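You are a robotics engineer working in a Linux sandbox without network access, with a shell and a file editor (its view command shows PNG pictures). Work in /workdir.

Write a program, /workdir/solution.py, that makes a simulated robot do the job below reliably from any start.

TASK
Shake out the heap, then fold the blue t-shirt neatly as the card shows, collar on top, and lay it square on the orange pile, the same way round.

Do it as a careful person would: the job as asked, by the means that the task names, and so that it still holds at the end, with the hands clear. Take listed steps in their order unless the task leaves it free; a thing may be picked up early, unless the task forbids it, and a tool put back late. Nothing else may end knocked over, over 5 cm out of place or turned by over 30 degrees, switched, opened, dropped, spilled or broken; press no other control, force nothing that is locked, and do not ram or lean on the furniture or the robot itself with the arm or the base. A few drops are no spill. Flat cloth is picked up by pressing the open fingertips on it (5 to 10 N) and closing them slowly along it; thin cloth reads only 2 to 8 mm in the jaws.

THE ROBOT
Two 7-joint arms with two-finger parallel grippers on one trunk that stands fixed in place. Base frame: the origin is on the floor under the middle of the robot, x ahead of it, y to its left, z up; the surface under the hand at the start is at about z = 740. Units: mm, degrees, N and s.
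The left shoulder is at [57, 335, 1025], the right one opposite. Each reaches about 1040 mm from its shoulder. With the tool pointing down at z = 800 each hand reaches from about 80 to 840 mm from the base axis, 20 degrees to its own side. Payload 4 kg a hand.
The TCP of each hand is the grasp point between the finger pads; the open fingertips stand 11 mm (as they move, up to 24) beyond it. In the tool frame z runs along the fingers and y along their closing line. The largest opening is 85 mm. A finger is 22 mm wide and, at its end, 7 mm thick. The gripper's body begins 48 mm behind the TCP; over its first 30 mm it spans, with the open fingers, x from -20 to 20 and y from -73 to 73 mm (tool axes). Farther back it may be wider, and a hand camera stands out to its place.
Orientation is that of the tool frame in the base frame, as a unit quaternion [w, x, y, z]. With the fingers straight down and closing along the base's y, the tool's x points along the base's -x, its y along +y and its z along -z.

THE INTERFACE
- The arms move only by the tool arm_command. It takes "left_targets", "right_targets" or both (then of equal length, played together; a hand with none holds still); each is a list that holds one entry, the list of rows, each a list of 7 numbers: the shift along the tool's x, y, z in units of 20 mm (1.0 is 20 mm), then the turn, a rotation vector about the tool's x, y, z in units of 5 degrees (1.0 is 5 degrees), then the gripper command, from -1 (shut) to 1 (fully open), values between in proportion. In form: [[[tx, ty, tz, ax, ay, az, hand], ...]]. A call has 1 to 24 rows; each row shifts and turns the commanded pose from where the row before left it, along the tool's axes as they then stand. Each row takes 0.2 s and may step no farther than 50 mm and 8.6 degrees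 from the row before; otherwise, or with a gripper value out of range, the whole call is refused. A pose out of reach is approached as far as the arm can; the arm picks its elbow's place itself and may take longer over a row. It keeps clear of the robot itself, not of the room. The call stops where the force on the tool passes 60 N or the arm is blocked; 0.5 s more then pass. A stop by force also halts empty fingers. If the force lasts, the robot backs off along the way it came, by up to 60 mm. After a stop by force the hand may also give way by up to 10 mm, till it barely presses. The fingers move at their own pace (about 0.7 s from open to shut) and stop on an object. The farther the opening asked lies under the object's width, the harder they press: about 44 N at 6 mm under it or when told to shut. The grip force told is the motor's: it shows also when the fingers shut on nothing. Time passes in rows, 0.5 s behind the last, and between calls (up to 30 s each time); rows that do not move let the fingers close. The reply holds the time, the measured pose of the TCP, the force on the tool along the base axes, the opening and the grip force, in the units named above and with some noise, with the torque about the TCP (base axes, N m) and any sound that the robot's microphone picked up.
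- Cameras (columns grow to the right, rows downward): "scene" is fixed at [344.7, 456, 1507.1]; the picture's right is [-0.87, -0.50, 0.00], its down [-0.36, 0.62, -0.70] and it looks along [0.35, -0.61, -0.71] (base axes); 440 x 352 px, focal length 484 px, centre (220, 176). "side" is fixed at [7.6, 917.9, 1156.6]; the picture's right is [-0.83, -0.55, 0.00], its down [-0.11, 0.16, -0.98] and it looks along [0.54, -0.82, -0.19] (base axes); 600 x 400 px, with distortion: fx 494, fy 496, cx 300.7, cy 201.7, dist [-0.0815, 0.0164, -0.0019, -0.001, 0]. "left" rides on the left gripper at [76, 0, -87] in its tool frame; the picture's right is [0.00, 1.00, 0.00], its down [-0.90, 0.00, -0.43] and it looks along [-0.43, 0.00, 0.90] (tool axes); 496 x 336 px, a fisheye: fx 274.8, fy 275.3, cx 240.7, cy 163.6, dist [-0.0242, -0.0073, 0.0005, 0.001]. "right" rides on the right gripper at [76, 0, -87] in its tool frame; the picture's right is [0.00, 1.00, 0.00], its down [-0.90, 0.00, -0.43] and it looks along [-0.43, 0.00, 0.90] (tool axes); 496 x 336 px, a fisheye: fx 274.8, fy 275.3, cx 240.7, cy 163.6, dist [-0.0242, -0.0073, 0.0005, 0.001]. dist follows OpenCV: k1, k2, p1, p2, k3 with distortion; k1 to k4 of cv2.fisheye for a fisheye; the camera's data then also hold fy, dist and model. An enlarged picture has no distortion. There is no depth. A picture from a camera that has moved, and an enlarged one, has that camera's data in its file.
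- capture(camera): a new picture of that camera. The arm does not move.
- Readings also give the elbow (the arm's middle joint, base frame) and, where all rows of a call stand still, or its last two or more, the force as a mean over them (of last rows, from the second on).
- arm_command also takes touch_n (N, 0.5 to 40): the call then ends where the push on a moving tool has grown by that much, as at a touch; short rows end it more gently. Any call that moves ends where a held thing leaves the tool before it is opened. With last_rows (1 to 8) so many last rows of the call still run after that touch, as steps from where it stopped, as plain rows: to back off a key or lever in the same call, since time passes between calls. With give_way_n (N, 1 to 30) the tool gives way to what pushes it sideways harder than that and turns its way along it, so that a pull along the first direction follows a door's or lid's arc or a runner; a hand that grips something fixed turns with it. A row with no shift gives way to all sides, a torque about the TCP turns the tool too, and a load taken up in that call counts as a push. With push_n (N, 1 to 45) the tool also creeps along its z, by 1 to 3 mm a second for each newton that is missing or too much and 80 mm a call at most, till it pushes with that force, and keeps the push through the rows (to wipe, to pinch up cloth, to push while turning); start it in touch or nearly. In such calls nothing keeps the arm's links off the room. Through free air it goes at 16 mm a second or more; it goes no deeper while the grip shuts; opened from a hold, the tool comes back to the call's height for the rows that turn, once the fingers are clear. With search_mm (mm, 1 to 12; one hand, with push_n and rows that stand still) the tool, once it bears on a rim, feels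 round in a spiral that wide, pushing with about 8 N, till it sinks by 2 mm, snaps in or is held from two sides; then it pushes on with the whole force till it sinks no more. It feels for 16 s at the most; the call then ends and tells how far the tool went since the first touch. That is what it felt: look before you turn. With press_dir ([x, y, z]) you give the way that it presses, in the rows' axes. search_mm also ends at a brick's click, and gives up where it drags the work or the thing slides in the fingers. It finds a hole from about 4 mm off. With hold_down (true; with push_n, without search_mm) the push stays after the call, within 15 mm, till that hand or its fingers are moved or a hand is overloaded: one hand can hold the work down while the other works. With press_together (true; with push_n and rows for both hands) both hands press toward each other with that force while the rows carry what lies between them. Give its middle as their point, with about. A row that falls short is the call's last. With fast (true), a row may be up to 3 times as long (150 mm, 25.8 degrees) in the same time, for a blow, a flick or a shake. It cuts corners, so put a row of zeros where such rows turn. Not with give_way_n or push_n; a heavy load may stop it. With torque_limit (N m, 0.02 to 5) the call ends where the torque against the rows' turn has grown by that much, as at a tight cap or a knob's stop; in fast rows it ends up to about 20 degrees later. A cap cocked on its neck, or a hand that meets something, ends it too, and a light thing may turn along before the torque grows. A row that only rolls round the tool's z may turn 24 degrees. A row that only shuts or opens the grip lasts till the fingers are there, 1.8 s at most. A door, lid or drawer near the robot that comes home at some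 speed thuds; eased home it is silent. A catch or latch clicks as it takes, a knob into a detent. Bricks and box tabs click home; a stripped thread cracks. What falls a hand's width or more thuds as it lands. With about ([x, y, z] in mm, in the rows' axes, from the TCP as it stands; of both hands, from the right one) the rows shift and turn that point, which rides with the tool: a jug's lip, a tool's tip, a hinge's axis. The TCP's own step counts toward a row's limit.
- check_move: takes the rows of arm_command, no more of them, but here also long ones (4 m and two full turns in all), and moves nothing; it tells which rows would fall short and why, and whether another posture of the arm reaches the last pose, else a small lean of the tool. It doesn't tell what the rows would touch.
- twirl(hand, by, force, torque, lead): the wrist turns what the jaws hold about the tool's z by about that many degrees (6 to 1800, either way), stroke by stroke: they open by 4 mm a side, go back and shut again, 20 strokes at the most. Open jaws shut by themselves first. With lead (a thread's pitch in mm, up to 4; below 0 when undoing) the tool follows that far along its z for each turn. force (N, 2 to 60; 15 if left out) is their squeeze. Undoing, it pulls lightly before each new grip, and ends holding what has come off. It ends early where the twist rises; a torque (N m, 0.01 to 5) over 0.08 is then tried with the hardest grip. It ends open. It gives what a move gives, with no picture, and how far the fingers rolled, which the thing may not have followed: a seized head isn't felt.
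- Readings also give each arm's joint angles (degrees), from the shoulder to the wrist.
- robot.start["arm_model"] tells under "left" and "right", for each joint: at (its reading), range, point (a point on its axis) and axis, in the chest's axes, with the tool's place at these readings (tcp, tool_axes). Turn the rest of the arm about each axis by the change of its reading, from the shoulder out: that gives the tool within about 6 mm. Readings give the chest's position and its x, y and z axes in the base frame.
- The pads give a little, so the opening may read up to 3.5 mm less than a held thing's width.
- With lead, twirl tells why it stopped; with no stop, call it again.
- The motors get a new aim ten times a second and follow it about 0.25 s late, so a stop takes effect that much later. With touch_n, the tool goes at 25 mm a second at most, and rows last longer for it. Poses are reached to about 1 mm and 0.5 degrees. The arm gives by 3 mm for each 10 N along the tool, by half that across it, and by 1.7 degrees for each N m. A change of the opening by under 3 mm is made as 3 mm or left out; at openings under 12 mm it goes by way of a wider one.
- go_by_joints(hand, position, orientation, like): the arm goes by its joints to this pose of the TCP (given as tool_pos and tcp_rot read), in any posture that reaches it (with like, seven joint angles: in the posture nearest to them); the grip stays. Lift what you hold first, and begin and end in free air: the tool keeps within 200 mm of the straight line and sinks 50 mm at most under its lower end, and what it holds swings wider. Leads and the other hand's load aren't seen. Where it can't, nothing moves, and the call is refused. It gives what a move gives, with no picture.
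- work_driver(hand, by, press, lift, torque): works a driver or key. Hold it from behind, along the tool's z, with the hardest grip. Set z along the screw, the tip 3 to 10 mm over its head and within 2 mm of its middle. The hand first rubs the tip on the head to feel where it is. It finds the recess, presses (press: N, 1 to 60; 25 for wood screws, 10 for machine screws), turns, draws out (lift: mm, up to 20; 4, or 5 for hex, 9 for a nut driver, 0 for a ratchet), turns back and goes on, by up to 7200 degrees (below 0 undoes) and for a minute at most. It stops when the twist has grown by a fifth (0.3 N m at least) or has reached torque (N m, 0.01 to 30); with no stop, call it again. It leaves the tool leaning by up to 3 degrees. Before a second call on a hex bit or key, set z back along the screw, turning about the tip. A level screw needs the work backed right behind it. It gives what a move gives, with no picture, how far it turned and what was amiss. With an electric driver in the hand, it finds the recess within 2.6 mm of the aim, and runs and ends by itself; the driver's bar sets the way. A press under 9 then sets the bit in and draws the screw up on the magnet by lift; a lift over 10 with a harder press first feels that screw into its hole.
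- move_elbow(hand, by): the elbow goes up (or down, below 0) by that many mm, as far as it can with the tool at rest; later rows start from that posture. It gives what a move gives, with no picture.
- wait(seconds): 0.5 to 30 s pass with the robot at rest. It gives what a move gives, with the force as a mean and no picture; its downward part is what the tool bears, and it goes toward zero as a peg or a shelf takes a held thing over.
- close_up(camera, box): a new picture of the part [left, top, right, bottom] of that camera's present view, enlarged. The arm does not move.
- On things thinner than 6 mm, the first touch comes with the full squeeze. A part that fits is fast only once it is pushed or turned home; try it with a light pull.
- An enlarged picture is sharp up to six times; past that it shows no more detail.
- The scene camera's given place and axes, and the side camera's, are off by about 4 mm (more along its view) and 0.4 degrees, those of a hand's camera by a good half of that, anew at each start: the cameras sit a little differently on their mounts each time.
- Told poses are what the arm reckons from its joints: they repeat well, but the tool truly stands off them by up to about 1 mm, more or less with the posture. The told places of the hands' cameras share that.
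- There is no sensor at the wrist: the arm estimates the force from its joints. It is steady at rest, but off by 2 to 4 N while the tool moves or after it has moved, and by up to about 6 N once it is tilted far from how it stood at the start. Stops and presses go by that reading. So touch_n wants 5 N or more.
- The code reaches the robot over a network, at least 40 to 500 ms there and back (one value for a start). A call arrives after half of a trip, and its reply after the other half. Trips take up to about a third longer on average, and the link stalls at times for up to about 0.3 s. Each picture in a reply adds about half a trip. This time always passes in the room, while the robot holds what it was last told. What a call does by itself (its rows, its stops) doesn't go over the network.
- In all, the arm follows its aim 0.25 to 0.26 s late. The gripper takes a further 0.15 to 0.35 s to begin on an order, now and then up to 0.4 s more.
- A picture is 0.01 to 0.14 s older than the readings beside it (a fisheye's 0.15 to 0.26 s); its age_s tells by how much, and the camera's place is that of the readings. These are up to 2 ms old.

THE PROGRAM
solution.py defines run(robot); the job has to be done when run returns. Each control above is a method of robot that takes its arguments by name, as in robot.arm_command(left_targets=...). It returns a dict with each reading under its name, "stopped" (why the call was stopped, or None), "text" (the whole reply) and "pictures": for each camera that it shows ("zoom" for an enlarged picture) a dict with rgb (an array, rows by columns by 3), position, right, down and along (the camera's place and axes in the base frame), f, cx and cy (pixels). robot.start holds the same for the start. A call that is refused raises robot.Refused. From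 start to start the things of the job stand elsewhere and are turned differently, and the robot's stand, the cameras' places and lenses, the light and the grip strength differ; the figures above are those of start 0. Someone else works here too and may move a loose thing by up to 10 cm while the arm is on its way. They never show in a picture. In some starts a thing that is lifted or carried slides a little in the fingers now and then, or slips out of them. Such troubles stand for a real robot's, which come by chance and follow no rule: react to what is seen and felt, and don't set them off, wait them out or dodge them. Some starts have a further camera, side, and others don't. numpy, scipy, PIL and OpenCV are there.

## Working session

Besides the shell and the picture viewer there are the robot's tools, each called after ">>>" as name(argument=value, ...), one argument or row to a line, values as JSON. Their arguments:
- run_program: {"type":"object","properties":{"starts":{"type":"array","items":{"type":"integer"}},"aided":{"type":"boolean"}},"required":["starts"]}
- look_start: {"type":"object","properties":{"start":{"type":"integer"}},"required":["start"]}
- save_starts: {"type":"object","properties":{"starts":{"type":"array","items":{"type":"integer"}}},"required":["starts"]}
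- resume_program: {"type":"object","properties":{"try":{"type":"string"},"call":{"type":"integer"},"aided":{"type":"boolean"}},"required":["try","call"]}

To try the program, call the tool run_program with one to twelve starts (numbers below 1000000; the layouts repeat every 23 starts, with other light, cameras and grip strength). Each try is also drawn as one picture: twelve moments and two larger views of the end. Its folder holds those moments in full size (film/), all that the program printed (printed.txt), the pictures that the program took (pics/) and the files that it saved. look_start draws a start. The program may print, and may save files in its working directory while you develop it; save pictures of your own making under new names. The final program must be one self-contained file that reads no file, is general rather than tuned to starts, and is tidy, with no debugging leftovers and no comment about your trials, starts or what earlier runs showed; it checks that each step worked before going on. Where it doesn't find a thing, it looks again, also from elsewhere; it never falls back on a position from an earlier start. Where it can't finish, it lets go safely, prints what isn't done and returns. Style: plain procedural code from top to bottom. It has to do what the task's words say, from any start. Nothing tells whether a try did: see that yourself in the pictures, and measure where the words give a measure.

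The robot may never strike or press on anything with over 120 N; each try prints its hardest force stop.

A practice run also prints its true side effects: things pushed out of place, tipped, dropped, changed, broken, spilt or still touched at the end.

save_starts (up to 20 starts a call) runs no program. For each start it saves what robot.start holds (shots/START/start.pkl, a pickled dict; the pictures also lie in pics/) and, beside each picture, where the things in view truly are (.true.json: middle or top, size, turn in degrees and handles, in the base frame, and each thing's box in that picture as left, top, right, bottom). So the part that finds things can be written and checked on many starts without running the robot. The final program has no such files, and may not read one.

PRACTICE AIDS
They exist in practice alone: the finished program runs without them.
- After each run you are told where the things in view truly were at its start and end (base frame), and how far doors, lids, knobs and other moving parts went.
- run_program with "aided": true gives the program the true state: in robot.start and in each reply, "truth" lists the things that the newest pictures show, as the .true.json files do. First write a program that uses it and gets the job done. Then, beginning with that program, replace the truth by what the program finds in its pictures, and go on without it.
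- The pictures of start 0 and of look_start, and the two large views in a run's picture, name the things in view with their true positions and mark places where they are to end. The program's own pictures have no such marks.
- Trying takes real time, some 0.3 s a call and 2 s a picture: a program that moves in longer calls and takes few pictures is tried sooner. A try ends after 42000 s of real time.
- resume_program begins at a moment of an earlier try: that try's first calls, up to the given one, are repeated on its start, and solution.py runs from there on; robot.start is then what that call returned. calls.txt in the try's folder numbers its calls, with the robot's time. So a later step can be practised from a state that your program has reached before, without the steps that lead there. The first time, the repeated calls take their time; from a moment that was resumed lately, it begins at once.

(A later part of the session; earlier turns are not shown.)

View /tmp/a.png

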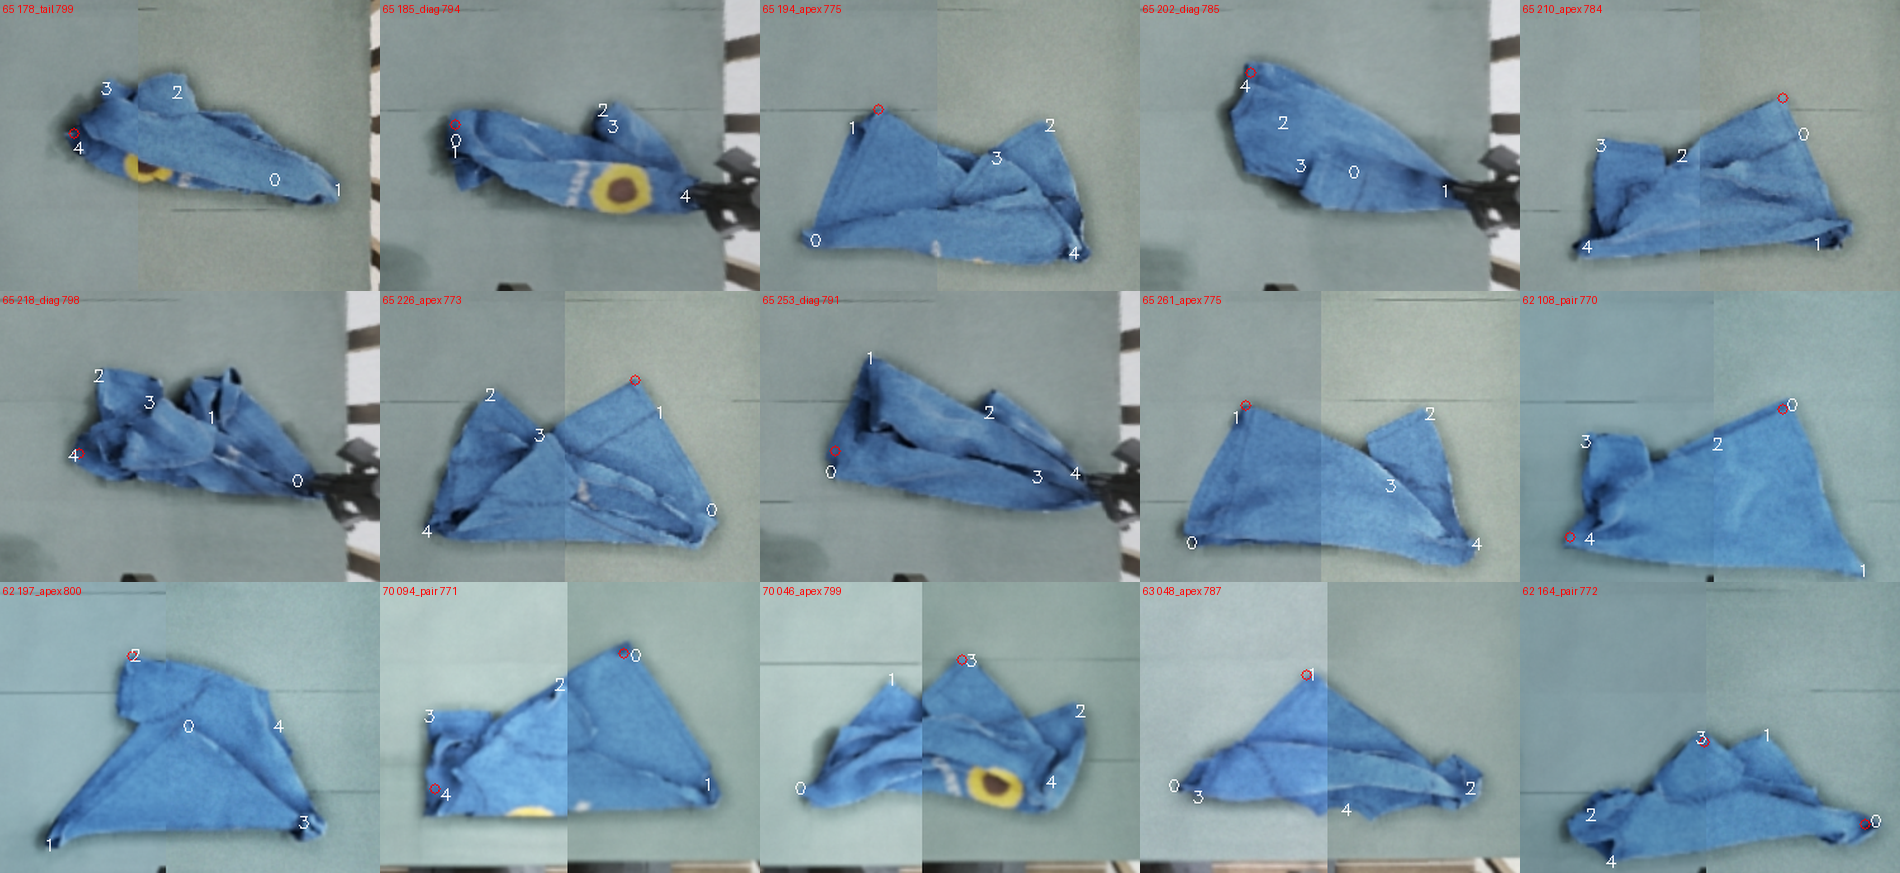

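```bash
cd /workdir/dev; cat p/1_arm.py
```

```text
"""Shakes out the blue t-shirt, folds it as the card shows and lays it on the orange pile.

Lengths are in mm and angles in degrees, in the robot's base frame. A pose is the place of the
fingertips, the tool's rotation and the opening. An azimuth is counted from +x toward +y.
"""
import time  #D
import cv2
import numpy as np
from scipy.spatial.transform import Rotation

HANDS = ('left', 'right')
OTHER = {'left': 'right', 'right': 'left'}
SIDE = {'left': 1.0, 'right': -1.0}
SHOULDER = {h: np.array([60.0, 335.0 * SIDE[h], 1025.0]) for h in HANDS}
UPPER_ARM, FOREARM, HAND = 421.0, 314.0, 333.5
TIP = 24.0                                # the shut fingertips stand this far beyond the TCP
HULL = np.array([[x, side * y, z] for x, y, z in ((122, 25, -95), (122, 25, -135), (25, 75, -75), (-25, 75, -75))
                 for side in (-1, 1)])    # the outermost points of a hand and its camera, from the fingertips
POSTURE = [10, 15, -20, 55, 10, 100, -20]  # elbow up, hand camera on the far side
SIDE_BY_SIDE = {'left': (70, -12), 'right': (85, 25)}  # camera side and lean of hands that carry the packet
TABLE = 740.0
SHIRT_WIDTH, SHIRT_LENGTH = 315.0, 438.0   # the body, lying flat
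TIME_LIMIT = 1600.0                        # s after which nothing new is begun
VIEW_X, VIEW_Y, CELL = (120.0, 920.0), (-760.0, 640.0), 2.0  # the top view of the table

S = {}  # the robot, its latest readings and what has been measured of the room
T0 = time.time(); CAP = 13000  #D
class TimeUp(Exception): pass  #D
def log(tag, *hs):  #D
    with open('log.txt', 'a') as f:  #D
        print(f"[{S['robot']._n} {S['t']:.0f}s {time.time()-T0:.0f}r] {tag}", *[f"{h[0]}:{np.round(tip(h)).astype(int).tolist()} F{S[h+'_wrist_force'][2]:.0f} w{S[h+'_grip_width']} j{np.round(S[h+'_joint angles']).astype(int).tolist()}".replace(', ', ',') for h in hs], file=f)  #D
def logtruth():  #D
    for t in S.get('truth') or []:  #D
        if 'blue' in t['name']: log(f"truth {np.array(t['own_corners'] + [t['neck']]).astype(int).tolist()} {t['lies_open']} top{t['top_z']} {np.array(t['corners']).astype(int).tolist() if t['centre'][2] > 785 else ''}".replace(', ', ','))  #D
def save(name, marks=()):  #D
    img = np.ascontiguousarray(S['img']).copy()  #D
    for m in marks: cv2.circle(img, tuple(int(v) for v in to_cell(np.asarray(m)[:2])), 4, (255, 0, 0), 1)  #D
    cv2.imwrite(f"v{S['seen']:03d}_{name}.png", img[..., ::-1]); cv2.imwrite(f"m{S['seen']:03d}.png", S['mask'].astype(np.uint8) * 255)  #D


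# ---------------------------------------------------------------- geometry

def unit(v):
    return np.asarray(v, float) / max(np.linalg.norm(v), 1e-9)


def azimuth(v):
    return float(np.degrees(np.arctan2(v[1], v[0])))


def heading(az):
    return np.array([np.cos(np.radians(az)), np.sin(np.radians(az))])


def left_of(v):
    return np.array([-v[1], v[0]])


def wrap(angle, span=360.0):
    return (angle + span / 2) % span - span / 2


def above(xy, height):
    return np.array([xy[0], xy[1], TABLE + height])


def swing(R, toward, angle):
    """Swings the fingers up toward a level direction."""
    return Rotation.from_rotvec(np.radians(angle) * unit([toward[1], -toward[0], 0])).as_matrix() @ R


def tool(az, lean=0.0):
    """Fingers down with the camera toward an azimuth, then swung up toward the camera's side."""
    d = heading(az)
    return swing(np.array([[d[0], d[1], 0], [d[1], -d[0], 0], [0, 0, -1.0]]), d, lean)


def camera_side(R):
    return azimuth(R[:2, 1]) + 90


def between(R, Q, share):
    return R @ Rotation.from_rotvec(share * Rotation.from_matrix(R.T @ Q).as_rotvec()).as_matrix()


def outward(h, p):
    return unit(np.asarray(p)[:2] - SHOULDER[h][:2])


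def crowding(p, R):
    """How far the hand would reach into the railing beside the table or into the card."""
    x, y, height = (p + HULL @ R.T - [0, 0, TABLE]).T
    return max(np.minimum(S['right'] - 15 - y, 175 - height).max(),
               np.minimum(x - S['far'] - 0.35 * height, 290 - height).max())


def strain(h, p, R):
    """How far a pose is from those that have room and that the arm takes with its elbow up and wrist bent down."""
    w = p - HAND * R[:, 2] - SHOULDER[h]
    span, level = np.linalg.norm(w), np.hypot(w[0], w[1])
    at_wrist = np.arccos(np.clip((FOREARM ** 2 + span ** 2 - UPPER_ARM ** 2) / (2 * FOREARM * span), -1, 1))
    forearm = np.arctan2(w[2], level) - at_wrist
    bend = wrap(np.degrees(forearm - np.arctan2(R[2, 2], R[:2, 2] @ w[:2] / level)))
    return max(span - 708, 275 - span, 165 - level, 3 * (14 - bend), 3 * (bend - 111), crowding(p, R), 0)


def reach(h, p, R, opening=None, lean=0):
    """The pose at p, leaning away from the shoulder by as near to the given angle as the arm allows."""
    leans = sorted(range(-40, 76), key=lambda a: abs(a - lean))
    return p, min((swing(R, outward(h, p), a) for a in leans), key=lambda Q: strain(h, p, Q)), opening


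def lean_under(h, p, other):
    """The lean with which a hand at p keeps its wrist clear of the other arm, whose hand is at other."""
    base = SHOULDER[OTHER[h]][:2]
    arm = np.asarray(other)[:2] - base
    along = (np.asarray(p)[:2] - base) @ unit(arm)
    aside = (np.asarray(p)[:2] - base) @ left_of(unit(arm)) * SIDE[h]
    return int(np.clip((260 - aside) / 8, 0, 30)) if along < np.linalg.norm(arm) - 100 else 0


def pinch_rotation(h, p, closing, camera=None, lean=0):
    """The rotation nearest to closing along a direction that reaches p with both fingertips level."""
    p, out = above(p, 0), outward(h, p)
    camera = azimuth(out) if camera is None else camera
    best = None
    for yaw in sorted(range(-90, 90, 10), key=abs):
        az = camera + wrap(azimuth(closing) + 90 + yaw - camera, 180)
        for angle in range(-40, 41, 2):
            R = tool(az, angle)
            lack = max(np.sin(np.radians(lean - 3)) - R[:2, 2] @ out, 0) if lean > 8 else 0
            cost = 10 * strain(h, p, R) + 600 * lack + abs(yaw) + 1.5 * abs(angle)
            if best is None or cost < best[0]:
                best = cost, R
    return best[1]


# ---------------------------------------------------------------- moving

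def note(reply):
    S.update({k: v for k, v in reply.items() if k.startswith(HANDS) or k == 't'})
    S.update({k: v for k, v in reply.items() if k == 'truth'})  #D
    return reply


def rotation(h):
    w, x, y, z = S[h + '_tcp_rot']
    return Rotation.from_quat([x, y, z, w]).as_matrix()


def tip(h):
    return np.array(S[h + '_tool_pos']) + TIP * rotation(h)[:, 2]


def holds(h):
    return 0.7 < S[h + '_grip_width'] < 30 and S['opening'][h] == 0


def move(legs, step=45.0, turn=8.0, pressing=False, **options):
    """Takes each hand through its list of (place, rotation, opening); None keeps what was before.

    Tells whether the hands got there. With pressing, they are meant to end against something.
    """
    now = {h: S['aim'].get(h) or (tip(h), rotation(h)) for h in legs}
    rows = {h: [] for h in legs}
    for goals in zip(*legs.values()):
        ends = {h: (now[h][0] if p is None else np.asarray(p, float), now[h][1] if R is None else R, w)
                for h, (p, R, w) in zip(legs, goals)}
        count = 1
        for h, (p, R, _) in ends.items():
            angle = np.degrees(Rotation.from_matrix(now[h][1].T @ R).magnitude())
            shift = np.linalg.norm(p - now[h][0]) + TIP * np.radians(angle)
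            count = max(count, int(np.ceil(shift / step)), int(np.ceil(angle / turn)))
        for h, (p, R, w) in ends.items():
            S['opening'][h] = S['opening'][h] if w is None else w
            p0, R0 = q, Q = now[h]
            for share in np.arange(1, count + 1) / count:
                q1, Q1 = p0 + share * (p - p0), between(R0, R, share)
                shift = Q.T @ (q1 - TIP * Q1[:, 2] - q + TIP * Q[:, 2])
                spin = np.degrees(Rotation.from_matrix(Q.T @ Q1).as_rotvec())
                rows[h].append([*(shift / 20).tolist(), *(spin / 5).tolist(), float(S['opening'][h] / 42.5 - 1)])
                q, Q = q1, Q1
            now[h] = p, R
    S['aim'] = {}
    for end in range(len(rows[next(iter(legs))]), 0, -24)[::-1]:
        targets = {h + '_targets': [rows[h][max(end - 24, 0):end]] for h in legs}
        reply = note(S['robot'].arm_command(**targets, **options))
        if reply['stopped'] or 'out of reach' in reply['text']:
            log('STOP ' + (reply['stopped'] or '')[:150] + ' '.join(l[:200] for l in reply['text'].split('\n') if 'out of reach' in l), *legs)  #D
            S['knocks'] += 'touch_n' not in options and any(w in (reply['stopped'] or '') for w in ('force', 'block'))
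            for h in legs:
                width = min(S[h + '_grip_width'], 85)
                S['opening'][h] = 0 if width < 12 else width
            return False
    if pressing:
        S['aim'] = now
    return True


def look_pose(h):
    return np.array([450, 190 * SIDE[h] + S['middle'] / 2, 1267]), tool(0, 13), 85


def rest_pose(h):
    return np.array([400, 570 * SIDE[h], 1150]), tool(20 * SIDE[h], 15), 85


def go_home(h):
    """Goes by the joints to the look pose, in the usual posture."""
    ahead = np.array([600, 380 * SIDE[h], 1080]), tool(0, 30), 85
    for way in ([look_pose(h)], [ahead, look_pose(h)], [rest_pose(h), look_pose(h)]):
        try:
            for p, R, _ in way:
                x, y, z, w = Rotation.from_matrix(R).as_quat().tolist()
                note(S['robot'].go_by_joints(hand=h, position=(p - TIP * R[:, 2]).tolist(),
                                             orientation=[w, x, y, z], like=POSTURE))
            log('home', h)  #D
            return
        except S['robot'].Refused:
            log('home refused', h)  #D
            continue


def go_look(hands=HANDS):
    """Takes empty hands up to where their cameras overlook the table."""
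    legs = {}
    for h in hands:
        p, goal = tip(h), look_pose(h)
        if p[2] < 1000:
            halfway = np.array([490, (p[1] + goal[0][1]) / 2, 1020])
            legs[h] = [(p + [0, 0, 30], None, None), (halfway, tool(0, 5), None), goal]
        else:
            legs[h] = [(None, None, None), (None, None, None), goal]
    if any(np.linalg.norm(tip(h) - look_pose(h)[0]) > 10 or S[h + '_grip_width'] < 80 for h in hands):
        move(legs, step=49, turn=8.5)
    for h in hands:
        j = S[h + '_joint angles']
        if j[1] < -8 or j[5] < 0 or max(abs(j[2]), abs(j[4]), abs(j[6])) > 100 or np.linalg.norm(tip(h) - look_pose(h)[0]) > 20:
            go_home(h)


def pinch(grips, also=None):
    """Presses the fingertips on the cloth and shuts them along it. Tells whether each hand holds cloth.

    grips: hand -> (place where the fingers are to meet, rotation, opening, offset of the open jaws'
    middle from that place). With an offset of half the opening one finger stays where it was set down.
    """
    legs = {}
    for h, (p, R, opening, offset) in grips.items():
        corner = 5 * abs(R[2, 0]) + 6 * (1 + R[2, 2])
        p, start = np.array([*p[:2], p[2] - 2 + corner]), np.array([*offset, 0])
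        now = tip(h)
        halfway = np.array([*(p[:2] + now[:2]) / 2, min(now[2], 1010)])
        legs[h] = [(halfway, between(rotation(h), R, 0.5), opening), (p + start + [0, 0, 75], R, None)]
        legs[h] += [(p + start + [0, 0, z], None, None) for z in (12, 0, 0)]
        for k, (shut, left) in enumerate(((0.7, 1), (0.4, 0.7), (0, 0.4), (0, 0), (0, 0)), 1):
            legs[h].append((p + left * start + [0, 0, 0.2 * k], None, shut * opening))
    for h, pose in (also or {}).items():
        legs[h] = [pose] * 10
    there = move(legs, step=49, turn=8.5, pressing=True)
    if not there and all(np.linalg.norm(tip(h) - legs[h][-1][0]) < 25 for h in grips):
        there = move({h: [(legs[h][-1][0] + [0, 0, z], None, 0) for z in (-1, 0, -1, 0, 0.5)] for h in grips}, pressing=True)
    log('pinch', *grips)  #D
    return there and all(holds(h) for h in grips)


def let_go(hands, opening=30, stroke=(0, 0)):
    """Opens the fingers where they are, strokes the edge that they held down flat, and draws them back."""
    S['dropped'] = [tip(h)[:2] for h in hands]
    legs = {h: [(tip(h) + [0, 0, 0.2 * k], None, opening) for k in range(1, 5)] for h in hands}
    for h in hands:
        end = tip(h) + [*stroke, 1]
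        legs[h] += [(end, None, None), (end - 42 * rotation(h)[:, 2], None, None)]
    S['aim'] = {}
    move(legs, step=22)


def put_down():
    """After a miss or a slip: lowers whatever is still held onto the middle of the table and lets go."""
    held = [h for h in HANDS if holds(h)]
    log('put_down', *HANDS)  #D
    if held and max(tip(h)[2] for h in held) > TABLE + 30:
        empty = [h for h in HANDS if h not in held and tip(h)[2] < 1100]
        if empty:
            let_go(empty)
            go_look(empty)
        legs = {}
        for h in held:
            goal = np.array([S['near'] + 230, S['middle'] + 110 * SIDE[h]])
            R = tool(camera_side(rotation(h)))
            legs[h] = [reach(h, above(goal, max(tip(h)[2] - TABLE, 80)), R), reach(h, above(goal, 35), R)]
        move(legs)
    low = [h for h in HANDS if S['opening'][h] == 0 or tip(h)[2] < TABLE + 100]
    if low:
        let_go(low)
```

```bash
cd /workdir/dev; cat p/2_see.py
```

```text
# ---------------------------------------------------------------- seeing

def capture(camera):
    return note(S['robot'].capture(camera=camera))['pictures'][camera]


def project(picture, points):
    """The pixels of points in a hand camera's fisheye picture."""
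    rel = np.asarray(points, float) - picture['position']
    x, y, z = rel @ picture['right'], rel @ picture['down'], rel @ picture['along']
    r = np.maximum(np.hypot(x, y), 1e-9)
    angle = np.arctan2(r, z)
    scale = angle * np.polyval([*picture['dist'][3::-1], 1], np.minimum(angle ** 2, 2.5)) / r
    return np.stack([picture['cx'] + picture['f'] * x * scale, picture['cy'] + picture['fy'] * y * scale], -1)


def to_xy(cell):
    cell = np.asarray(cell, float)
    return np.stack([VIEW_X[1] - cell[..., 1] * CELL, VIEW_Y[1] - cell[..., 0] * CELL], -1)


def to_cell(xy):
    xy = np.asarray(xy, float)
    return np.stack([(VIEW_Y[1] - xy[..., 1]) / CELL, (VIEW_X[1] - xy[..., 0]) / CELL], -1)


def sample(image, xy):
    cell = np.rint(to_cell(xy)).astype(int)
    return image[np.clip(cell[..., 1], 0, image.shape[0] - 1), np.clip(cell[..., 0], 0, image.shape[1] - 1)]


def top_view(h, z):
    """A hand camera's picture redrawn as seen from above at height z, and which cells of it are seen."""
    picture = capture(h)
    x, y = np.meshgrid(np.arange(VIEW_X[1], VIEW_X[0], -CELL), np.arange(VIEW_Y[1], VIEW_Y[0], -CELL), indexing='ij')
    pixel = project(picture, np.stack([x, y, np.full_like(x, z)], -1)).astype(np.float32)
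    rgb = np.ascontiguousarray(picture['rgb'])
    image = cv2.remap(rgb, pixel[..., 0], pixel[..., 1], cv2.INTER_LINEAR)
    seen = ((pixel > 1) & (pixel < np.array(rgb.shape[1::-1]) - 2)).all(-1).astype(np.uint8)
    eye = np.asarray(picture['position'], float)
    for side in (-1, 1):
        finger = [[a, side * b, c] for a in (-13, 13) for b, c in ((40, -10), (54, -10), (36, -60), (76, -60))]
        ray = tip(h) + np.array(finger) @ rotation(h).T - eye
        shadow = eye + ray * ((z - eye[2]) / ray[:, 2:])
        cv2.fillConvexPoly(seen, cv2.convexHull(to_cell(shadow[:, :2]).astype(np.int32)), 0)
    return image, seen > 0


def morph(mask, operation, radius):
    size = 2 * int(round(radius / CELL)) + 1
    disc = cv2.getStructuringElement(cv2.MORPH_ELLIPSE, (size, size))
    return cv2.morphologyEx(mask.astype(np.uint8), operation, disc) > 0


def largest(mask):
    """The largest patch of a mask, with its holes filled."""
    contours = cv2.findContours(mask.astype(np.uint8), cv2.RETR_EXTERNAL, cv2.CHAIN_APPROX_NONE)[0]
    patch = np.zeros(mask.shape, np.uint8)
    if contours:
        cv2.drawContours(patch, [max(contours, key=cv2.contourArea)], -1, 1, -1)
    return patch > 0


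def outline(mask):
    contours = cv2.findContours(mask.astype(np.uint8), cv2.RETR_EXTERNAL, cv2.CHAIN_APPROX_NONE)[0]
    return to_xy(max(contours, key=len)[:, 0])


def points(mask):
    return to_xy(np.argwhere(mask)[:, ::-1])


def area(mask):
    return float(mask.sum()) * CELL ** 2


def distance_to(mask):
    return CELL * np.minimum(cv2.distanceTransform((~mask).astype(np.uint8), cv2.DIST_L2, 5), 1000)


def tints(image, blur=0.7):
    """Blue and green against red, counted from the table's own tint."""
    level = np.log(cv2.GaussianBlur(image.astype(np.float32), (0, 0), blur) + 6)
    blue, green = level[..., 2] - level[..., 0], level[..., 1] - level[..., 0]
    first, last = to_cell([[700, 550], [280, -400]]).astype(int)
    part = np.s_[first[1]:last[1], first[0]:last[0]]
    table = (image[part].min(2) > 50) & (blue[part] > -0.35) & (blue[part] < 0.48)
    if not table.any():
        return blue, green
    return blue - np.median(blue[part][table]), green - np.median(green[part][table])


def shirt_in(image):
    """The masks of the blue shirt and of the yellow print on its front."""
    blue, green = tints(image)
    cloth = (blue > 0.25) & (image[..., 2] > 25) & S['room']
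    core = largest(morph(cloth, cv2.MORPH_OPEN, 3))
    yellow = (blue < -0.45) & (green > -0.2) & (image[..., 0] > 90) & (distance_to(core) < 50)
    yellow = morph(yellow, cv2.MORPH_OPEN, 3)
    patches = cv2.connectedComponents(morph(core | yellow, cv2.MORPH_CLOSE, 4).astype(np.uint8))[1]
    shirt = largest(np.isin(patches, np.unique(patches[core])) & (patches > 0))
    return shirt, yellow & shirt


def pile_in(image):
    blue, green = tints(image)
    return largest(morph((blue < -0.6) & (green < -0.27) & S['room'], cv2.MORPH_OPEN, 6))


def table_in(image):
    """The table top, along with the clothes on it."""
    blue, green = tints(image, 1.4)
    light = image.mean(2)
    mask = (green > -0.05) & (green < 0.2) & (np.abs(blue) < 0.17) & (light > 45)
    usual = np.median(light[mask]) if mask.any() else 0
    mask &= ((light > 0.55 * usual) | (green > 0.02)) & (light < min(1.35 * usual, 248))
    clothes = morph(shirt_in(image)[0] | pile_in(image), cv2.MORPH_DILATE, 12)
    return morph(mask | clothes, cv2.MORPH_OPEN, 8)


def table_end(table, seen, start, az, width):
    """How far the table goes on from a point, along an azimuth, in a band of that width."""
    steps = np.arange(0.0, 700, CELL)
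    cells = start + steps[:, None, None] * heading(az) + np.arange(-width / 2, width / 2, 4)[:, None] * left_of(heading(az))
    off_table = (sample(seen & ~table, cells).sum(1) + 1) / (sample(seen, cells).sum(1) + 1)
    return steps[np.argmax(np.append(off_table[:-1] > 0.6, True))]


def look(height=3.0, hands=HANDS):
    """The shirt's mask, where the cameras agree on it, or None where it is not found even on a second look."""
    go_look(hands)
    for again in (False, True):
        if again:
            move({h: [(look_pose(h)[0] + [30, 90 * SIDE[h], -40], tool(0, 22), 85)] for h in hands})
        views = [top_view(h, TABLE + height) for h in hands]
        found = [shirt_in(image) for image, _ in views]
        depth = sum(seen * (np.minimum(distance_to(~shirt), 6) - distance_to(shirt))
                    for (shirt, _), (_, seen) in zip(found, views))
        mask = largest(morph(depth > 0.1, cv2.MORPH_OPEN, 2))
        S['print'] = max(area(yellow & mask) for _, yellow in found)
        S['seen'] = S['robot']._n; S['mask'] = mask; k = int(to_cell([0, S['middle']])[0]); S['img'] = np.concatenate([views[0][0][:, :k], views[-1][0][:, k:]], 1); logtruth()  #D
        if time.time() - T0 > CAP: save('last'); raise TimeUp  #D
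        if area(mask) > 8000:
            return mask
    S['misses'] += 1
    return None


def box_of(mask, az):
    """Middle, azimuth, length and width of a squarish patch whose length runs near an azimuth."""
    cloud = points(mask)
    for _ in range(3):
        along, across = cloud @ heading(az), cloud @ left_of(heading(az))
        ends = np.percentile(along, [0.2, 99.8])
        stations = np.linspace(ends[0] + 30, ends[1] - 30, 12)
        bands = [across[np.abs(along - s) < 4] for s in stations]
        edges = np.array([[band.min(), band.max()] if band.size else [0, 0] for band in bands])
        slope, offset = np.polyfit(stations - ends.mean(), edges.mean(1), 1)
        middle = ends.mean() * heading(az) + offset * left_of(heading(az))
        az += np.degrees(np.arctan(slope))
    return dict(middle=middle, az=az, length=np.ptp(ends) + CELL, width=np.median(np.ptp(edges, axis=1)))


def profile(mask, origin, az, stations):
    """Where a patch begins and ends across an azimuth (left is positive), at stations along it."""
    across = np.arange(-900, 900.1, 1.0)
    inside = sample(mask, origin + np.asarray(stations, float)[:, None, None] * heading(az) + across[:, None] * left_of(heading(az)))
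    return np.where(inside, across, 999).min(1), np.where(inside, across, -999).max(1)


def find_hem(mask, toward):
    """The hem, as a straight edge between two square corners that faces near an azimuth; or None."""
    half = SHIRT_WIDTH / 2
    off_edge = np.minimum(distance_to(mask) + distance_to(~mask), 30)
    edge = np.array([[0, u] for u in np.linspace(-half + 15, half - 15, 13)]
                    + [[-s, side * half] for s in range(20, 141, 20) for side in (-1, 1)])
    inner = np.array([[-s, u] for s in (35, 130) for u in (-110, 0, 110)])
    best = (np.inf, None, None)
    places = outline(mask)[::2]
    for az in toward + np.arange(-40, 41, 2.0):
        axes = np.array([heading(az), left_of(heading(az))])
        misfit = sample(off_edge, places[:, None] + edge @ axes).mean(1)
        misfit += 30 * (1 - sample(mask, places[:, None] + inner @ axes).mean(1))
        if misfit.min() < best[0]:
            best = misfit.min(), places[misfit.argmin()], az
    misfit, hem, az = best
    log(f'hem misfit {misfit:.1f} az {az}')  #D
    if misfit > 9:
        return None
    return dict(hem=hem, az=az, misfit=misfit)


def find_collar(mask, hem, az, width):
    """Fits the outline of collar and shoulders. Returns how far left its middle lies, and whether it lies open."""
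    across = np.arange(-width / 2, width / 2 + 1, 4.0)
    shape = np.where(np.abs(across) < 44, 17 * ((across / 44) ** 2 - 1), 0.45 * (44 - np.abs(across)))
    fits = []
    for offset in range(-30, 31, 2):
        rest = profile(mask, hem, az + 90, across + offset)[1] - shape
        line = np.polyfit(across, rest, 1)
        fits.append(((rest - np.polyval(line, across)).std(), offset, line[0]))
    misfit, offset, slope = min(fits)
    log(f'collar {offset} misfit {misfit:.1f} slope {slope:.2f}')  #D
    return offset, misfit < 4.2 and abs(slope) < 0.2


def measure(mask, shirt):
    """Sets a found hem square to the shirt's sides and adds the measures of the shirt behind it."""
    hem, az = shirt['hem'], shirt['az']
    stations = -np.arange(30.0, 231, 10)
    right, left = profile(mask, hem, az, stations)
    good = (np.abs(left - right - SHIRT_WIDTH) < 25) & (np.abs(left + right) < 40)
    if good.sum() > 8:
        slope, offset = np.polyfit(stations[good], (left + right)[good] / 2, 1)
        hem, az = hem + offset * left_of(heading(az)), az + np.degrees(np.arctan(slope))
    across = np.arange(-130.0, 131, 10)
    low, high = profile(mask, hem, az + 90, across)
    hem, low, high = hem - np.median(low) * heading(az), low - np.median(low), high - np.median(low)
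    right, left = profile(mask, hem, az, -np.arange(20.0, 241, 10))
    sleeves = profile(mask, hem, az, -np.arange(270.0, 371, 5))
    shirt.update(hem=hem, az=wrap(az), length=high[np.abs(across) <= 80].max(), hem_waves=np.abs(low).max(),
                 side_waves=max(np.abs(left - SHIRT_WIDTH / 2).max(), np.abs(right + SHIRT_WIDTH / 2).max()),
                 shoulders=(high[-3], high[2]), sleeves=(sleeves[1].max(), -sleeves[0].min()), face_up=S['print'] > 1200)
    log('measure ' + ' '.join(f'{k}={np.round(v, 0).tolist() if k != "face_up" else v}' for k, v in shirt.items()))  #D
    return shirt


def survey(shift):
    """Finds the table's edges, the card's foot and the pile, from aside by shift. Tells whether they were found."""
    S.update(room=True, middle=2.0 * shift)
    go_look()
    views = [top_view(h, TABLE) for h in HANDS]
    move({h: [(look_pose(h)[0], tool(0, 28), 85)] for h in HANDS})
    views += [top_view(h, TABLE) for h in HANDS]
    tables = [table_in(image) for image, _ in views]
    S['near'] = 500 - min(table_end(table, seen, [500, 50], 180, 500) for table, (_, seen) in zip(tables[:2], views))
    S['right'] = -min(table_end(table, seen, [S['near'] + 230, 0], -90, 400) for table, (_, seen) in zip(tables[:2], views))
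    if not (150 < S['near'] < 380 and -690 < S['right'] < -330):
        return False
    cells = to_xy(np.indices(tables[0].shape)[::-1].transpose(1, 2, 0))
    S['room'] = (cells[..., 0] > S['near'] - 60) & (cells[..., 1] > S['right'] - 30)
    pile = pile_in(views[0][0])
    if area(pile) < 15000:
        return False
    note_pile(pile)
    free = largest(morph(tables[2] | tables[3], cv2.MORPH_CLOSE, 8))
    feet = [500 + table_end(free, views[3][1], [500, S['middle'] + y], 0, 60) for y in range(-200, 251, 50)]
    S['far'] = min(*feet, S['near'] + 600)
    log(f"survey near {S['near']} right {S['right']} far {S['far']} middle {S['middle']:.0f} fold_y {S['fold_y']:.0f}")  #D
    S['seen'] = 0; S['img'] = views[2][0]; S['mask'] = free; save('survey')  #D
    return S['far'] > S['near'] + 420


def note_pile(mask):
    """Shares out the free part of the table, which ends at the pile."""
    cloud = points(mask)
    S['pile_gap'] = distance_to(mask)
    S['pile_place'] = cloud.mean(0)
    S['pile_edge'] = cloud[:, 1].min()
    S['middle'] = (S['right'] + S['pile_edge']) / 2
    S['fold_y'] = min(S['pile_edge'] - 300, 0)


def measure_pile():
    """Looks at the pile from above; its collar is at the narrow end. Returns its box, or None."""
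    for shift in (0, 50):
        go_over_pile(shift)
        mask = pile_in(top_view('left', S['pile_top'] - 6)[0])
        if area(mask) < 25000:
            continue
        note_pile(mask)
        corners = cv2.boxPoints(cv2.minAreaRect(outline(mask).astype(np.float32)))
        pile = box_of(mask, azimuth(max(corners[1] - corners[0], corners[2] - corners[1], key=np.linalg.norm)))
        inset = pile['length'] / 2 - np.array([6, 9, 12])
        right, left = profile(mask, pile['middle'], pile['az'], np.concatenate([inset, -inset]))
        widths = np.maximum(left - right, 0)
        pile['az'] = wrap(pile['az'] + (180 if widths[:3].sum() > widths[3:].sum() else 0))
        log(f"pile {pile['middle'].round()} az {pile['az']:.1f} {pile['length']:.0f} x {pile['width']:.0f} {widths}")  #D
        return pile
    return None


def go_over_pile(shift=0):
    x, y = S['pile_place']
    goal = np.array([max(x, 440) + 30 + shift, y, S['pile_top'] + 325]), tool(0, 8), 85
    legs = [goal]
    if tip('left')[2] < 950:
        legs = [(tip('left') + [0, 0, 30], None, None), (goal[0] - [0, 0, 130], tool(0), None), goal]
    move({'left': legs})


def feel_pile():
    """The height of the pile's top, by touch."""
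    x, y = S['pile_place']
    move({'left': [(np.array([x + 20, y, 1000]), tool(0), 30), reach('left', above((x, y), 110), tool(0))]})
    move({'left': [(above((x, y), 0), None, None)]}, step=10, touch_n=7)
    log('felt', 'left')  #D
    return tip('left')[2] + 0.6 * max(S['left_wrist_force'][2], 0)
```

```bash
cd /workdir/dev; sed -n 1,330p p/3_job.py
```

```text
# ---------------------------------------------------------------- spreading the shirt

def may_go_on():
    return S['t'] < TIME_LIMIT and S['knocks'] < 3 and S['misses'] < 8


def on_surface(xy, layers=2):
    """The point at which fingers meet the cloth, on the table or on the pile."""
    z = S['pile_top'] if sample(S['pile_gap'], xy) < 12 else TABLE
    return np.array([xy[0], xy[1], z + 0.35 * (layers - 2)])


def can_pinch(h, xy):
    return ((xy[..., 0] > S['near'] + 12) & (xy[..., 0] < S['far'] + 5) & (xy[..., 1] > S['right'] + 12)
            & (np.linalg.norm(xy - SHOULDER[h][:2], axis=-1) < 915))


def tip_grip(h, mask, p, other=None, turn=0.0):
    """A grip across a pointed end of the cloth."""
    cloud = points(mask)
    out = unit(p - cloud[np.linalg.norm(cloud - p, axis=1) < 50].mean(0))
    p = p - (15 + 5 * min(S['misses'], 3)) * out
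    lean = 0 if other is None else lean_under(h, p, other)
    R = pinch_rotation(h, p, left_of(out), azimuth(outward(h, p)) - turn / 2, lean)
    return on_surface(p), R, 40, np.zeros(2)


def edge_grip(mask, p, R, out, layers=2):
    """A grip with one finger on the cloth at p and the other set down beyond the edge."""
    steps = np.arange(0.0, 41)
    way = unit(R[:2, 1]) * np.sign(R[:2, 1] @ out)
    inside = sample(mask, p + steps[:, None] * way)
    opening = float(np.clip(steps[inside].max(initial=0) + 14, 30, 50))
    return on_surface(p, layers), R, opening, way * opening / 2


def try_pinch(grips, also=None):
    S['lost'] = False
    if pinch(grips, also):
        S['misses'] = 0
        return True
    S['misses'] += 1
    put_down()
    return False


def carry(legs, **options):
    """Moves the hands that hold the cloth. Where one loses it or is stopped, puts it down."""
    if all(holds(h) for h in legs) and move(legs, **options) and all(holds(h) for h in legs):
        return True
    S['lost'] = True
    put_down()
    return False


def hang_and_drag(h, grip):
    """Pinches the shirt with one hand, shakes it as it hangs and draws it out across the table."""
    save('tail', [grip[0]])  #D
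    if not try_pinch({h: grip}, {OTHER[h]: rest_pose(OTHER[h])}):
        return False
    if h == 'right':
        end = np.array([S['near'] + 190, S['right'] + 60])
        start = np.array([600, end[1] + 590])
    else:
        end = np.array([S['near'] + 130, S['pile_edge'] - 80])
        start = np.array([590, max(end[1] - 540, -350)])
    top, R = above(start, 570), tool(-45 * SIDE[h], 52)
    if not carry({h: [reach(h, tip(h) + [0, 0, 130], rotation(h)), (top, reach(h, top + [0, 0, 80], R)[1], None)]}):
        return False
    if not carry({h: [(top + [0, 0, z], None, None) for z in (70, 70, 0, 0) * 3]}, step=100, fast=True):
        return False
    log('hang', h)  #D
    return carry({h: [reach(h, above(end, 22), tool(-45 * SIDE[h]))]}, step=49)


def farthest(h, mask, origin):
    edge = outline(mask)
    return edge[np.argmax(np.linalg.norm(edge - origin, axis=1) - 1000 * ~can_pinch(h, edge))]


def protrusion(mask, edge):
    return sample(distance_to(morph(mask, cv2.MORPH_OPEN, 30)), edge).clip(0, 100)


def first_grip(mask):
    """The hand and the grip with which to take up a shirt that lies anyhow."""
    cloud, edge = points(mask), outline(mask)
    if (sample(S['pile_gap'], cloud) < 20).mean() > 0.5:
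        go_over_pile()
        on_pile = shirt_in(top_view('left', S['pile_top'] + 15)[0])[0] & (S['pile_gap'] == 0)
        if on_pile.any():
            cloud = points(on_pile)
            p = cloud[np.argmin(np.linalg.norm(cloud - cloud.mean(0) + [60 - 15 * min(S['misses'], 4), 0], axis=1))]
            return 'left', (on_surface(p, 6), pinch_rotation('left', p, [0, 1]), 60, np.zeros(2))
    h = 'right' if cloud[:, 1].mean() < S['pile_edge'] - 100 else 'left'
    score = protrusion(mask, edge) + 0.3 * np.linalg.norm(edge - cloud.mean(0), axis=1)
    score -= 1000 * ~can_pinch(h, edge) + np.maximum(edge[:, 0] - S['far'] + 30, 0) + 100 * (sample(S['pile_gap'], edge) < 60)
    return h, tip_grip(h, mask, edge[score.argmax()])


def shake_out(corner=None):
    """Shakes the shirt out by one end after the other, or by a known corner, and lays it down by two opposite ends."""
    for count in range(2 if corner is None else 0):
        mask = look()
        if mask is None:
            return False
        h, grip = ('right', tip_grip('right', mask, farthest('right', mask, S['dropped'][0]))) if count else first_grip(mask)
        if not hang_and_drag(h, grip):
            return False
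        let_go([h], 45)
    mask = look()
    if mask is None:
        return False
    corner = farthest('right', mask, S['dropped'][0]) if corner is None else corner
    if not hang_and_drag('right', tip_grip('right', mask, corner)):
        return False
    for _ in range(3):
        mask = look(hands=['left'])
        if mask is None:
            break
        grip = tip_grip('left', mask, farthest('left', mask, tip('right')[:2]))
        save('diag', [grip[0]])  #D
        if pinch({'left': grip}):
            S['misses'] = 0
            return stretch_and_lay(np.array([S['near'] + 115, S['middle']]), 515)
        S['misses'] += 1
        let_go(['left'])
    put_down()
    return False


def held_pair():
    """The middle and the span of the two hands' grips, and the line between them as an azimuth."""
    left, right = tip('left')[:2], tip('right')[:2]
    return (left + right) / 2, np.linalg.norm(left - right), azimuth(left - right)


def pair_legs(stations):
    """Legs for both hands from stations of (middle, height, azimuth from right to left hand, span)."""
    line = held_pair()[2]
    legs = {h: [] for h in HANDS}
    for middle, height, az, span in stations:
        place = {h: above(middle + SIDE[h] * span / 2 * heading(az), height) for h in HANDS}
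        for h in HANDS:
            R = tool(camera_side(rotation(h)) + az - line)
            legs[h].append(reach(h, place[h], R, lean=lean_under(h, place[h], place[OTHER[h]])))
    return legs


def descent(start, end, height, az, span):
    """Stations on which hanging cloth trails out smoothly behind the hands."""
    shares = ((0.3, 0.8), (0.65, 0.48), (0.93, 0.11), (1, 0))
    return [(start + (end - start) * ahead, 10 + (height - 10) * up, az, span) for ahead, up in shares]


def stretch_and_lay(end, widest):
    """Lifts the cloth with both hands, draws it taut between them and lays it down toward the robot."""
    middle, span, line = held_pair()
    start = np.array([min(735, S['far'] - 10), end[1]])
    span = max(min(span - 15, widest - 40), 230)
    if not carry(pair_legs([(middle, 130, line, span), (start, 410, 90, span)])):
        return False
    move({h: [(above(start + [0, widest / 2 * SIDE[h]], 410), None, None)] for h in HANDS}, step=20, touch_n=5)
    log('stretched', *HANDS)  #D
    span = held_pair()[1] - 24
    if not carry(pair_legs([(start, 370, 90, span)] + descent(start, end, 370, 90, span))):
        return False
    log('laid', *HANDS)  #D
    let_go(HANDS)
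    return True


def sleeve_tips(mask, ends):
    """With the shirt doubled along its diagonal: the tip that stands out from the fold, and the end farther from it."""
    edge = outline(mask)
    edge = edge[can_pinch('left', edge) | can_pinch('right', edge)]
    along, pointed = unit(ends[0] - ends[1]), protrusion(mask, edge)
    ends = [edge[np.argmin(np.linalg.norm(edge - end - side * 25 * along, axis=1) - pointed)] for end, side in zip(ends, (1, -1))]
    apart = np.min([np.linalg.norm(edge - end, axis=1) for end in ends], 0) > 110
    score = np.abs((edge - ends[0]) @ left_of(along)) + 1.5 * pointed - 1000 * ~apart
    end = max(ends, key=lambda p: np.linalg.norm(p - edge[score.argmax()]))
    return end, edge[np.argmax(score + 0.1 * np.linalg.norm(edge - end, axis=1))]


def hang_by_sleeves(mask, ends):
    right, left = sorted(sleeve_tips(mask, ends), key=lambda p: p[1])
    turn = wrap(90 - azimuth(left - right))
    grips = {'left': tip_grip('left', mask, left, right, turn), 'right': tip_grip('right', mask, right, left, turn)}
    save('pair', [g[0] for g in grips.values()])  #D
    return np.linalg.norm(left - right) > 200 and try_pinch(grips) and stretch_and_lay(hem_place() - [320, 0], 470)


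def corner_of(mask, near, out):
    edge = outline(mask)
    gap = np.linalg.norm(edge - near, axis=1)
    edge = edge[gap < max(45, gap.min() + 10)]
    return edge[np.argmax(edge @ out)]


def hem_place():
    """Where the middle of the hem lies for folding, with the collar toward the robot."""
    return np.array([min(S['far'] - 42, max(S['near'] + 45, 285) + SHIRT_LENGTH), S['fold_y']])


def open_flap(mask, shirt, attempt):
    """Raises the hem until the shoulders, which lie folded back on the body, fall open, and lays it down again."""
    back, side = heading(shirt['az']), left_of(heading(shirt['az']))
    inset = 20 + 4 * min(S['misses'], 3)
    outs = {h: back + SIDE[h] * side for h in HANDS}
    places = {h: corner_of(mask, shirt['hem'] + SIDE[h] * side * SHIRT_WIDTH / 2, outs[h]) - inset * outs[h] for h in HANDS}
    grips = {h: edge_grip(mask, places[h], pinch_rotation(h, places[h], side), outs[h]) for h in HANDS}
    save('flap', [g[0] for g in grips.values()])  #D
    if not all(can_pinch(h, places[h]) for h in HANDS) or not try_pinch(grips):
        return False
    middle, span, line = held_pair()
    span = min(span + 6, SHIRT_WIDTH - 22)
    # The hem stays so low that the sleeves hardly leave the table, and leans the body over the fold instead.
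    hinge, height, lying = shirt['hem'] - shirt['length'] * back, 243, 17 - 12 * attempt
    raised = max(shirt['length'], 298) - 20 - lying
    beyond = min(np.sqrt(raised ** 2 - height ** 2) - lying, hinge[0] - 190)
    log(f'beyond {beyond:.0f} extra {lying:.0f}')  #D
    stations = [(middle + ahead * (hinge - middle), up * height, line, span) for ahead, up in ((0.15, 0.3), (0.55, 0.66))]
    stations += [(hinge - s * back, height, 90, span) for s in (beyond - 30, beyond, beyond, beyond, -20)]
    if not carry(pair_legs(stations + descent(stations[-1][0], hem_place() - [inset + 8, 0], height, 90, span))):
        return False
    log('laid', *HANDS)  #D
    let_go(HANDS)
    return True


def lies_ready(mask, shirt):
    """Whether the shirt lies flat and face down. As time runs on, sleeves that are tucked in a little will do."""
    return (not shirt['face_up'] and abs(shirt['az']) < 15 and abs(shirt['length'] - SHIRT_LENGTH) < 36
            and shirt['hem_waves'] < 22 and shirt['side_waves'] < 50
            and find_collar(mask, shirt['hem'], shirt['az'], 200)[1]
            and min(shirt['sleeves']) > (225 if S['t'] < 700 else 195))


def open_out():
    """Opens the doubled shirt by its sleeves until its hem shows.

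    Returns its mask and measures; where no hem shows, None twice and a corner to begin again from, if there is one.
    """
    ends = S['dropped']
    lifts = 2 if np.linalg.norm(ends[0] - ends[1]) > 445 else 0  # a shorter fold is not the diagonal
    for _ in range(5):
        mask = look()
        if mask is None:
            break
        shirt = find_hem(mask, 0)
        if shirt:
            return mask, measure(mask, shirt), None
        if not lifts:
            save('apex', [sleeve_tips(mask, ends)[1]])  #D
            return None, None, sleeve_tips(mask, ends)[1]
        if hang_by_sleeves(mask, ends):
            ends, lifts = S['dropped'], lifts - 1
        elif S['lost']:
            break
    return None, None, None


def spread():
    """Brings the shirt to lie flat and face down, its collar toward the robot. Returns its mask and measures."""
    corner, rounds = None, 0
    while may_go_on():
        rounds += 1
        mask, shirt, corner = open_out() if shake_out(corner if rounds % 4 else None) else (None, None, None)
        for attempt in range(3):
            if shirt is None or shirt['length'] > SHIRT_LENGTH - 75:
                break
            open_flap(mask, shirt, max(attempt - S['misses'], 0))
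            mask = look()
            shirt = None if mask is None else find_hem(mask, 0)
            shirt = shirt and measure(mask, shirt)
            save('opened')  #D
        if shirt and lies_ready(mask, shirt):
            return mask, shirt
        if shirt:
            # Which corner of the hem the right hand starts from decides which face comes to lie on top.
            out = (1 if shirt['face_up'] else -1) * left_of(heading(shirt['az']))
            corner = corner_of(mask, shirt['hem'] + out * SHIRT_WIDTH / 2, out + heading(shirt['az']))
    return None, None


# ---------------------------------------------------------------- folding

def turn_over(targets, out, height, rise, tilt=0, stroke=0):
    """Carries the pinched points on an arc to their targets and lets go."""
    legs = {}
    for h, target in targets.items():
        start, R = tip(h)[:2], rotation(h)
        upright, lean = tool(camera_side(R)), lean_under(h, target, targets[OTHER[h]])
        end = swing(upright, outward(h, target), lean) if lean > 10 else swing(upright, out, tilt)
        legs[h] = []
        for share in np.linspace(0.1, 1, 10):
            place = start + (target - start) * (1 - np.cos(np.pi * share)) / 2
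            z = height * share + rise * np.linalg.norm(target - start) / 2 * np.sin(np.pi * share)
            legs[h].append(reach(h, above(place, z), between(R, end, share) if tilt else R))
    if not carry(legs):
        return False
    log('turned', *HANDS)  #D
    let_go(HANDS, 30, -stroke * out)
    return True


def fold_side(mask, shirt, side, line):
    """Folds one side and its sleeve in, over the line that lies so far out from the shirt's middle."""
    back, out = heading(shirt['az']), side * left_of(heading(shirt['az']))
    edge = outline(mask)
    from_hem = (shirt['hem'] - edge) @ back
    sleeve = edge[(from_hem > shirt['length'] - 140) & (from_hem < shirt['length'] - 65)]
    sleeve = sleeve[np.argmax(sleeve @ (out - 0.25 * back))]
    extra = 3 * min(S['misses'], 3)
    place = {'left': sleeve - (22 + extra) * unit(out - 0.3 * back),
             'right': corner_of(mask, shirt['hem'] + out * SHIRT_WIDTH / 2, out + back) - (16 + extra) * out - 17 * back}
    grips = {}
    for h in HANDS:
        R = pinch_rotation(h, place[h], out, lean=lean_under(h, place[h], place[OTHER[h]]) if side < 0 else 0)
        grips[h] = edge_grip(mask, place[h], R, out + (back if h == 'right' else -back) * 0.8)
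    save('side', [g[0] for g in grips.values()])  #D
    if not try_pinch(grips):
        return False
    # The fold runs a little farther in at the hem, so that the lower half ends up hidden under the upper one.
    lines = {'left': line, 'right': line - 7}
    targets = {h: p - (2 * ((p - shirt['hem']) @ out - lines[h]) - 6) * out for h, p in place.items()}
    if side < 0 and S['variant'] // 6 % 2: log('V1'); return turn_over(targets, out, 18, 0.7, 20, 24)  #D
    return turn_over(targets, out, 10 if side > 0 else 13, 0.7, 20, 24)
```

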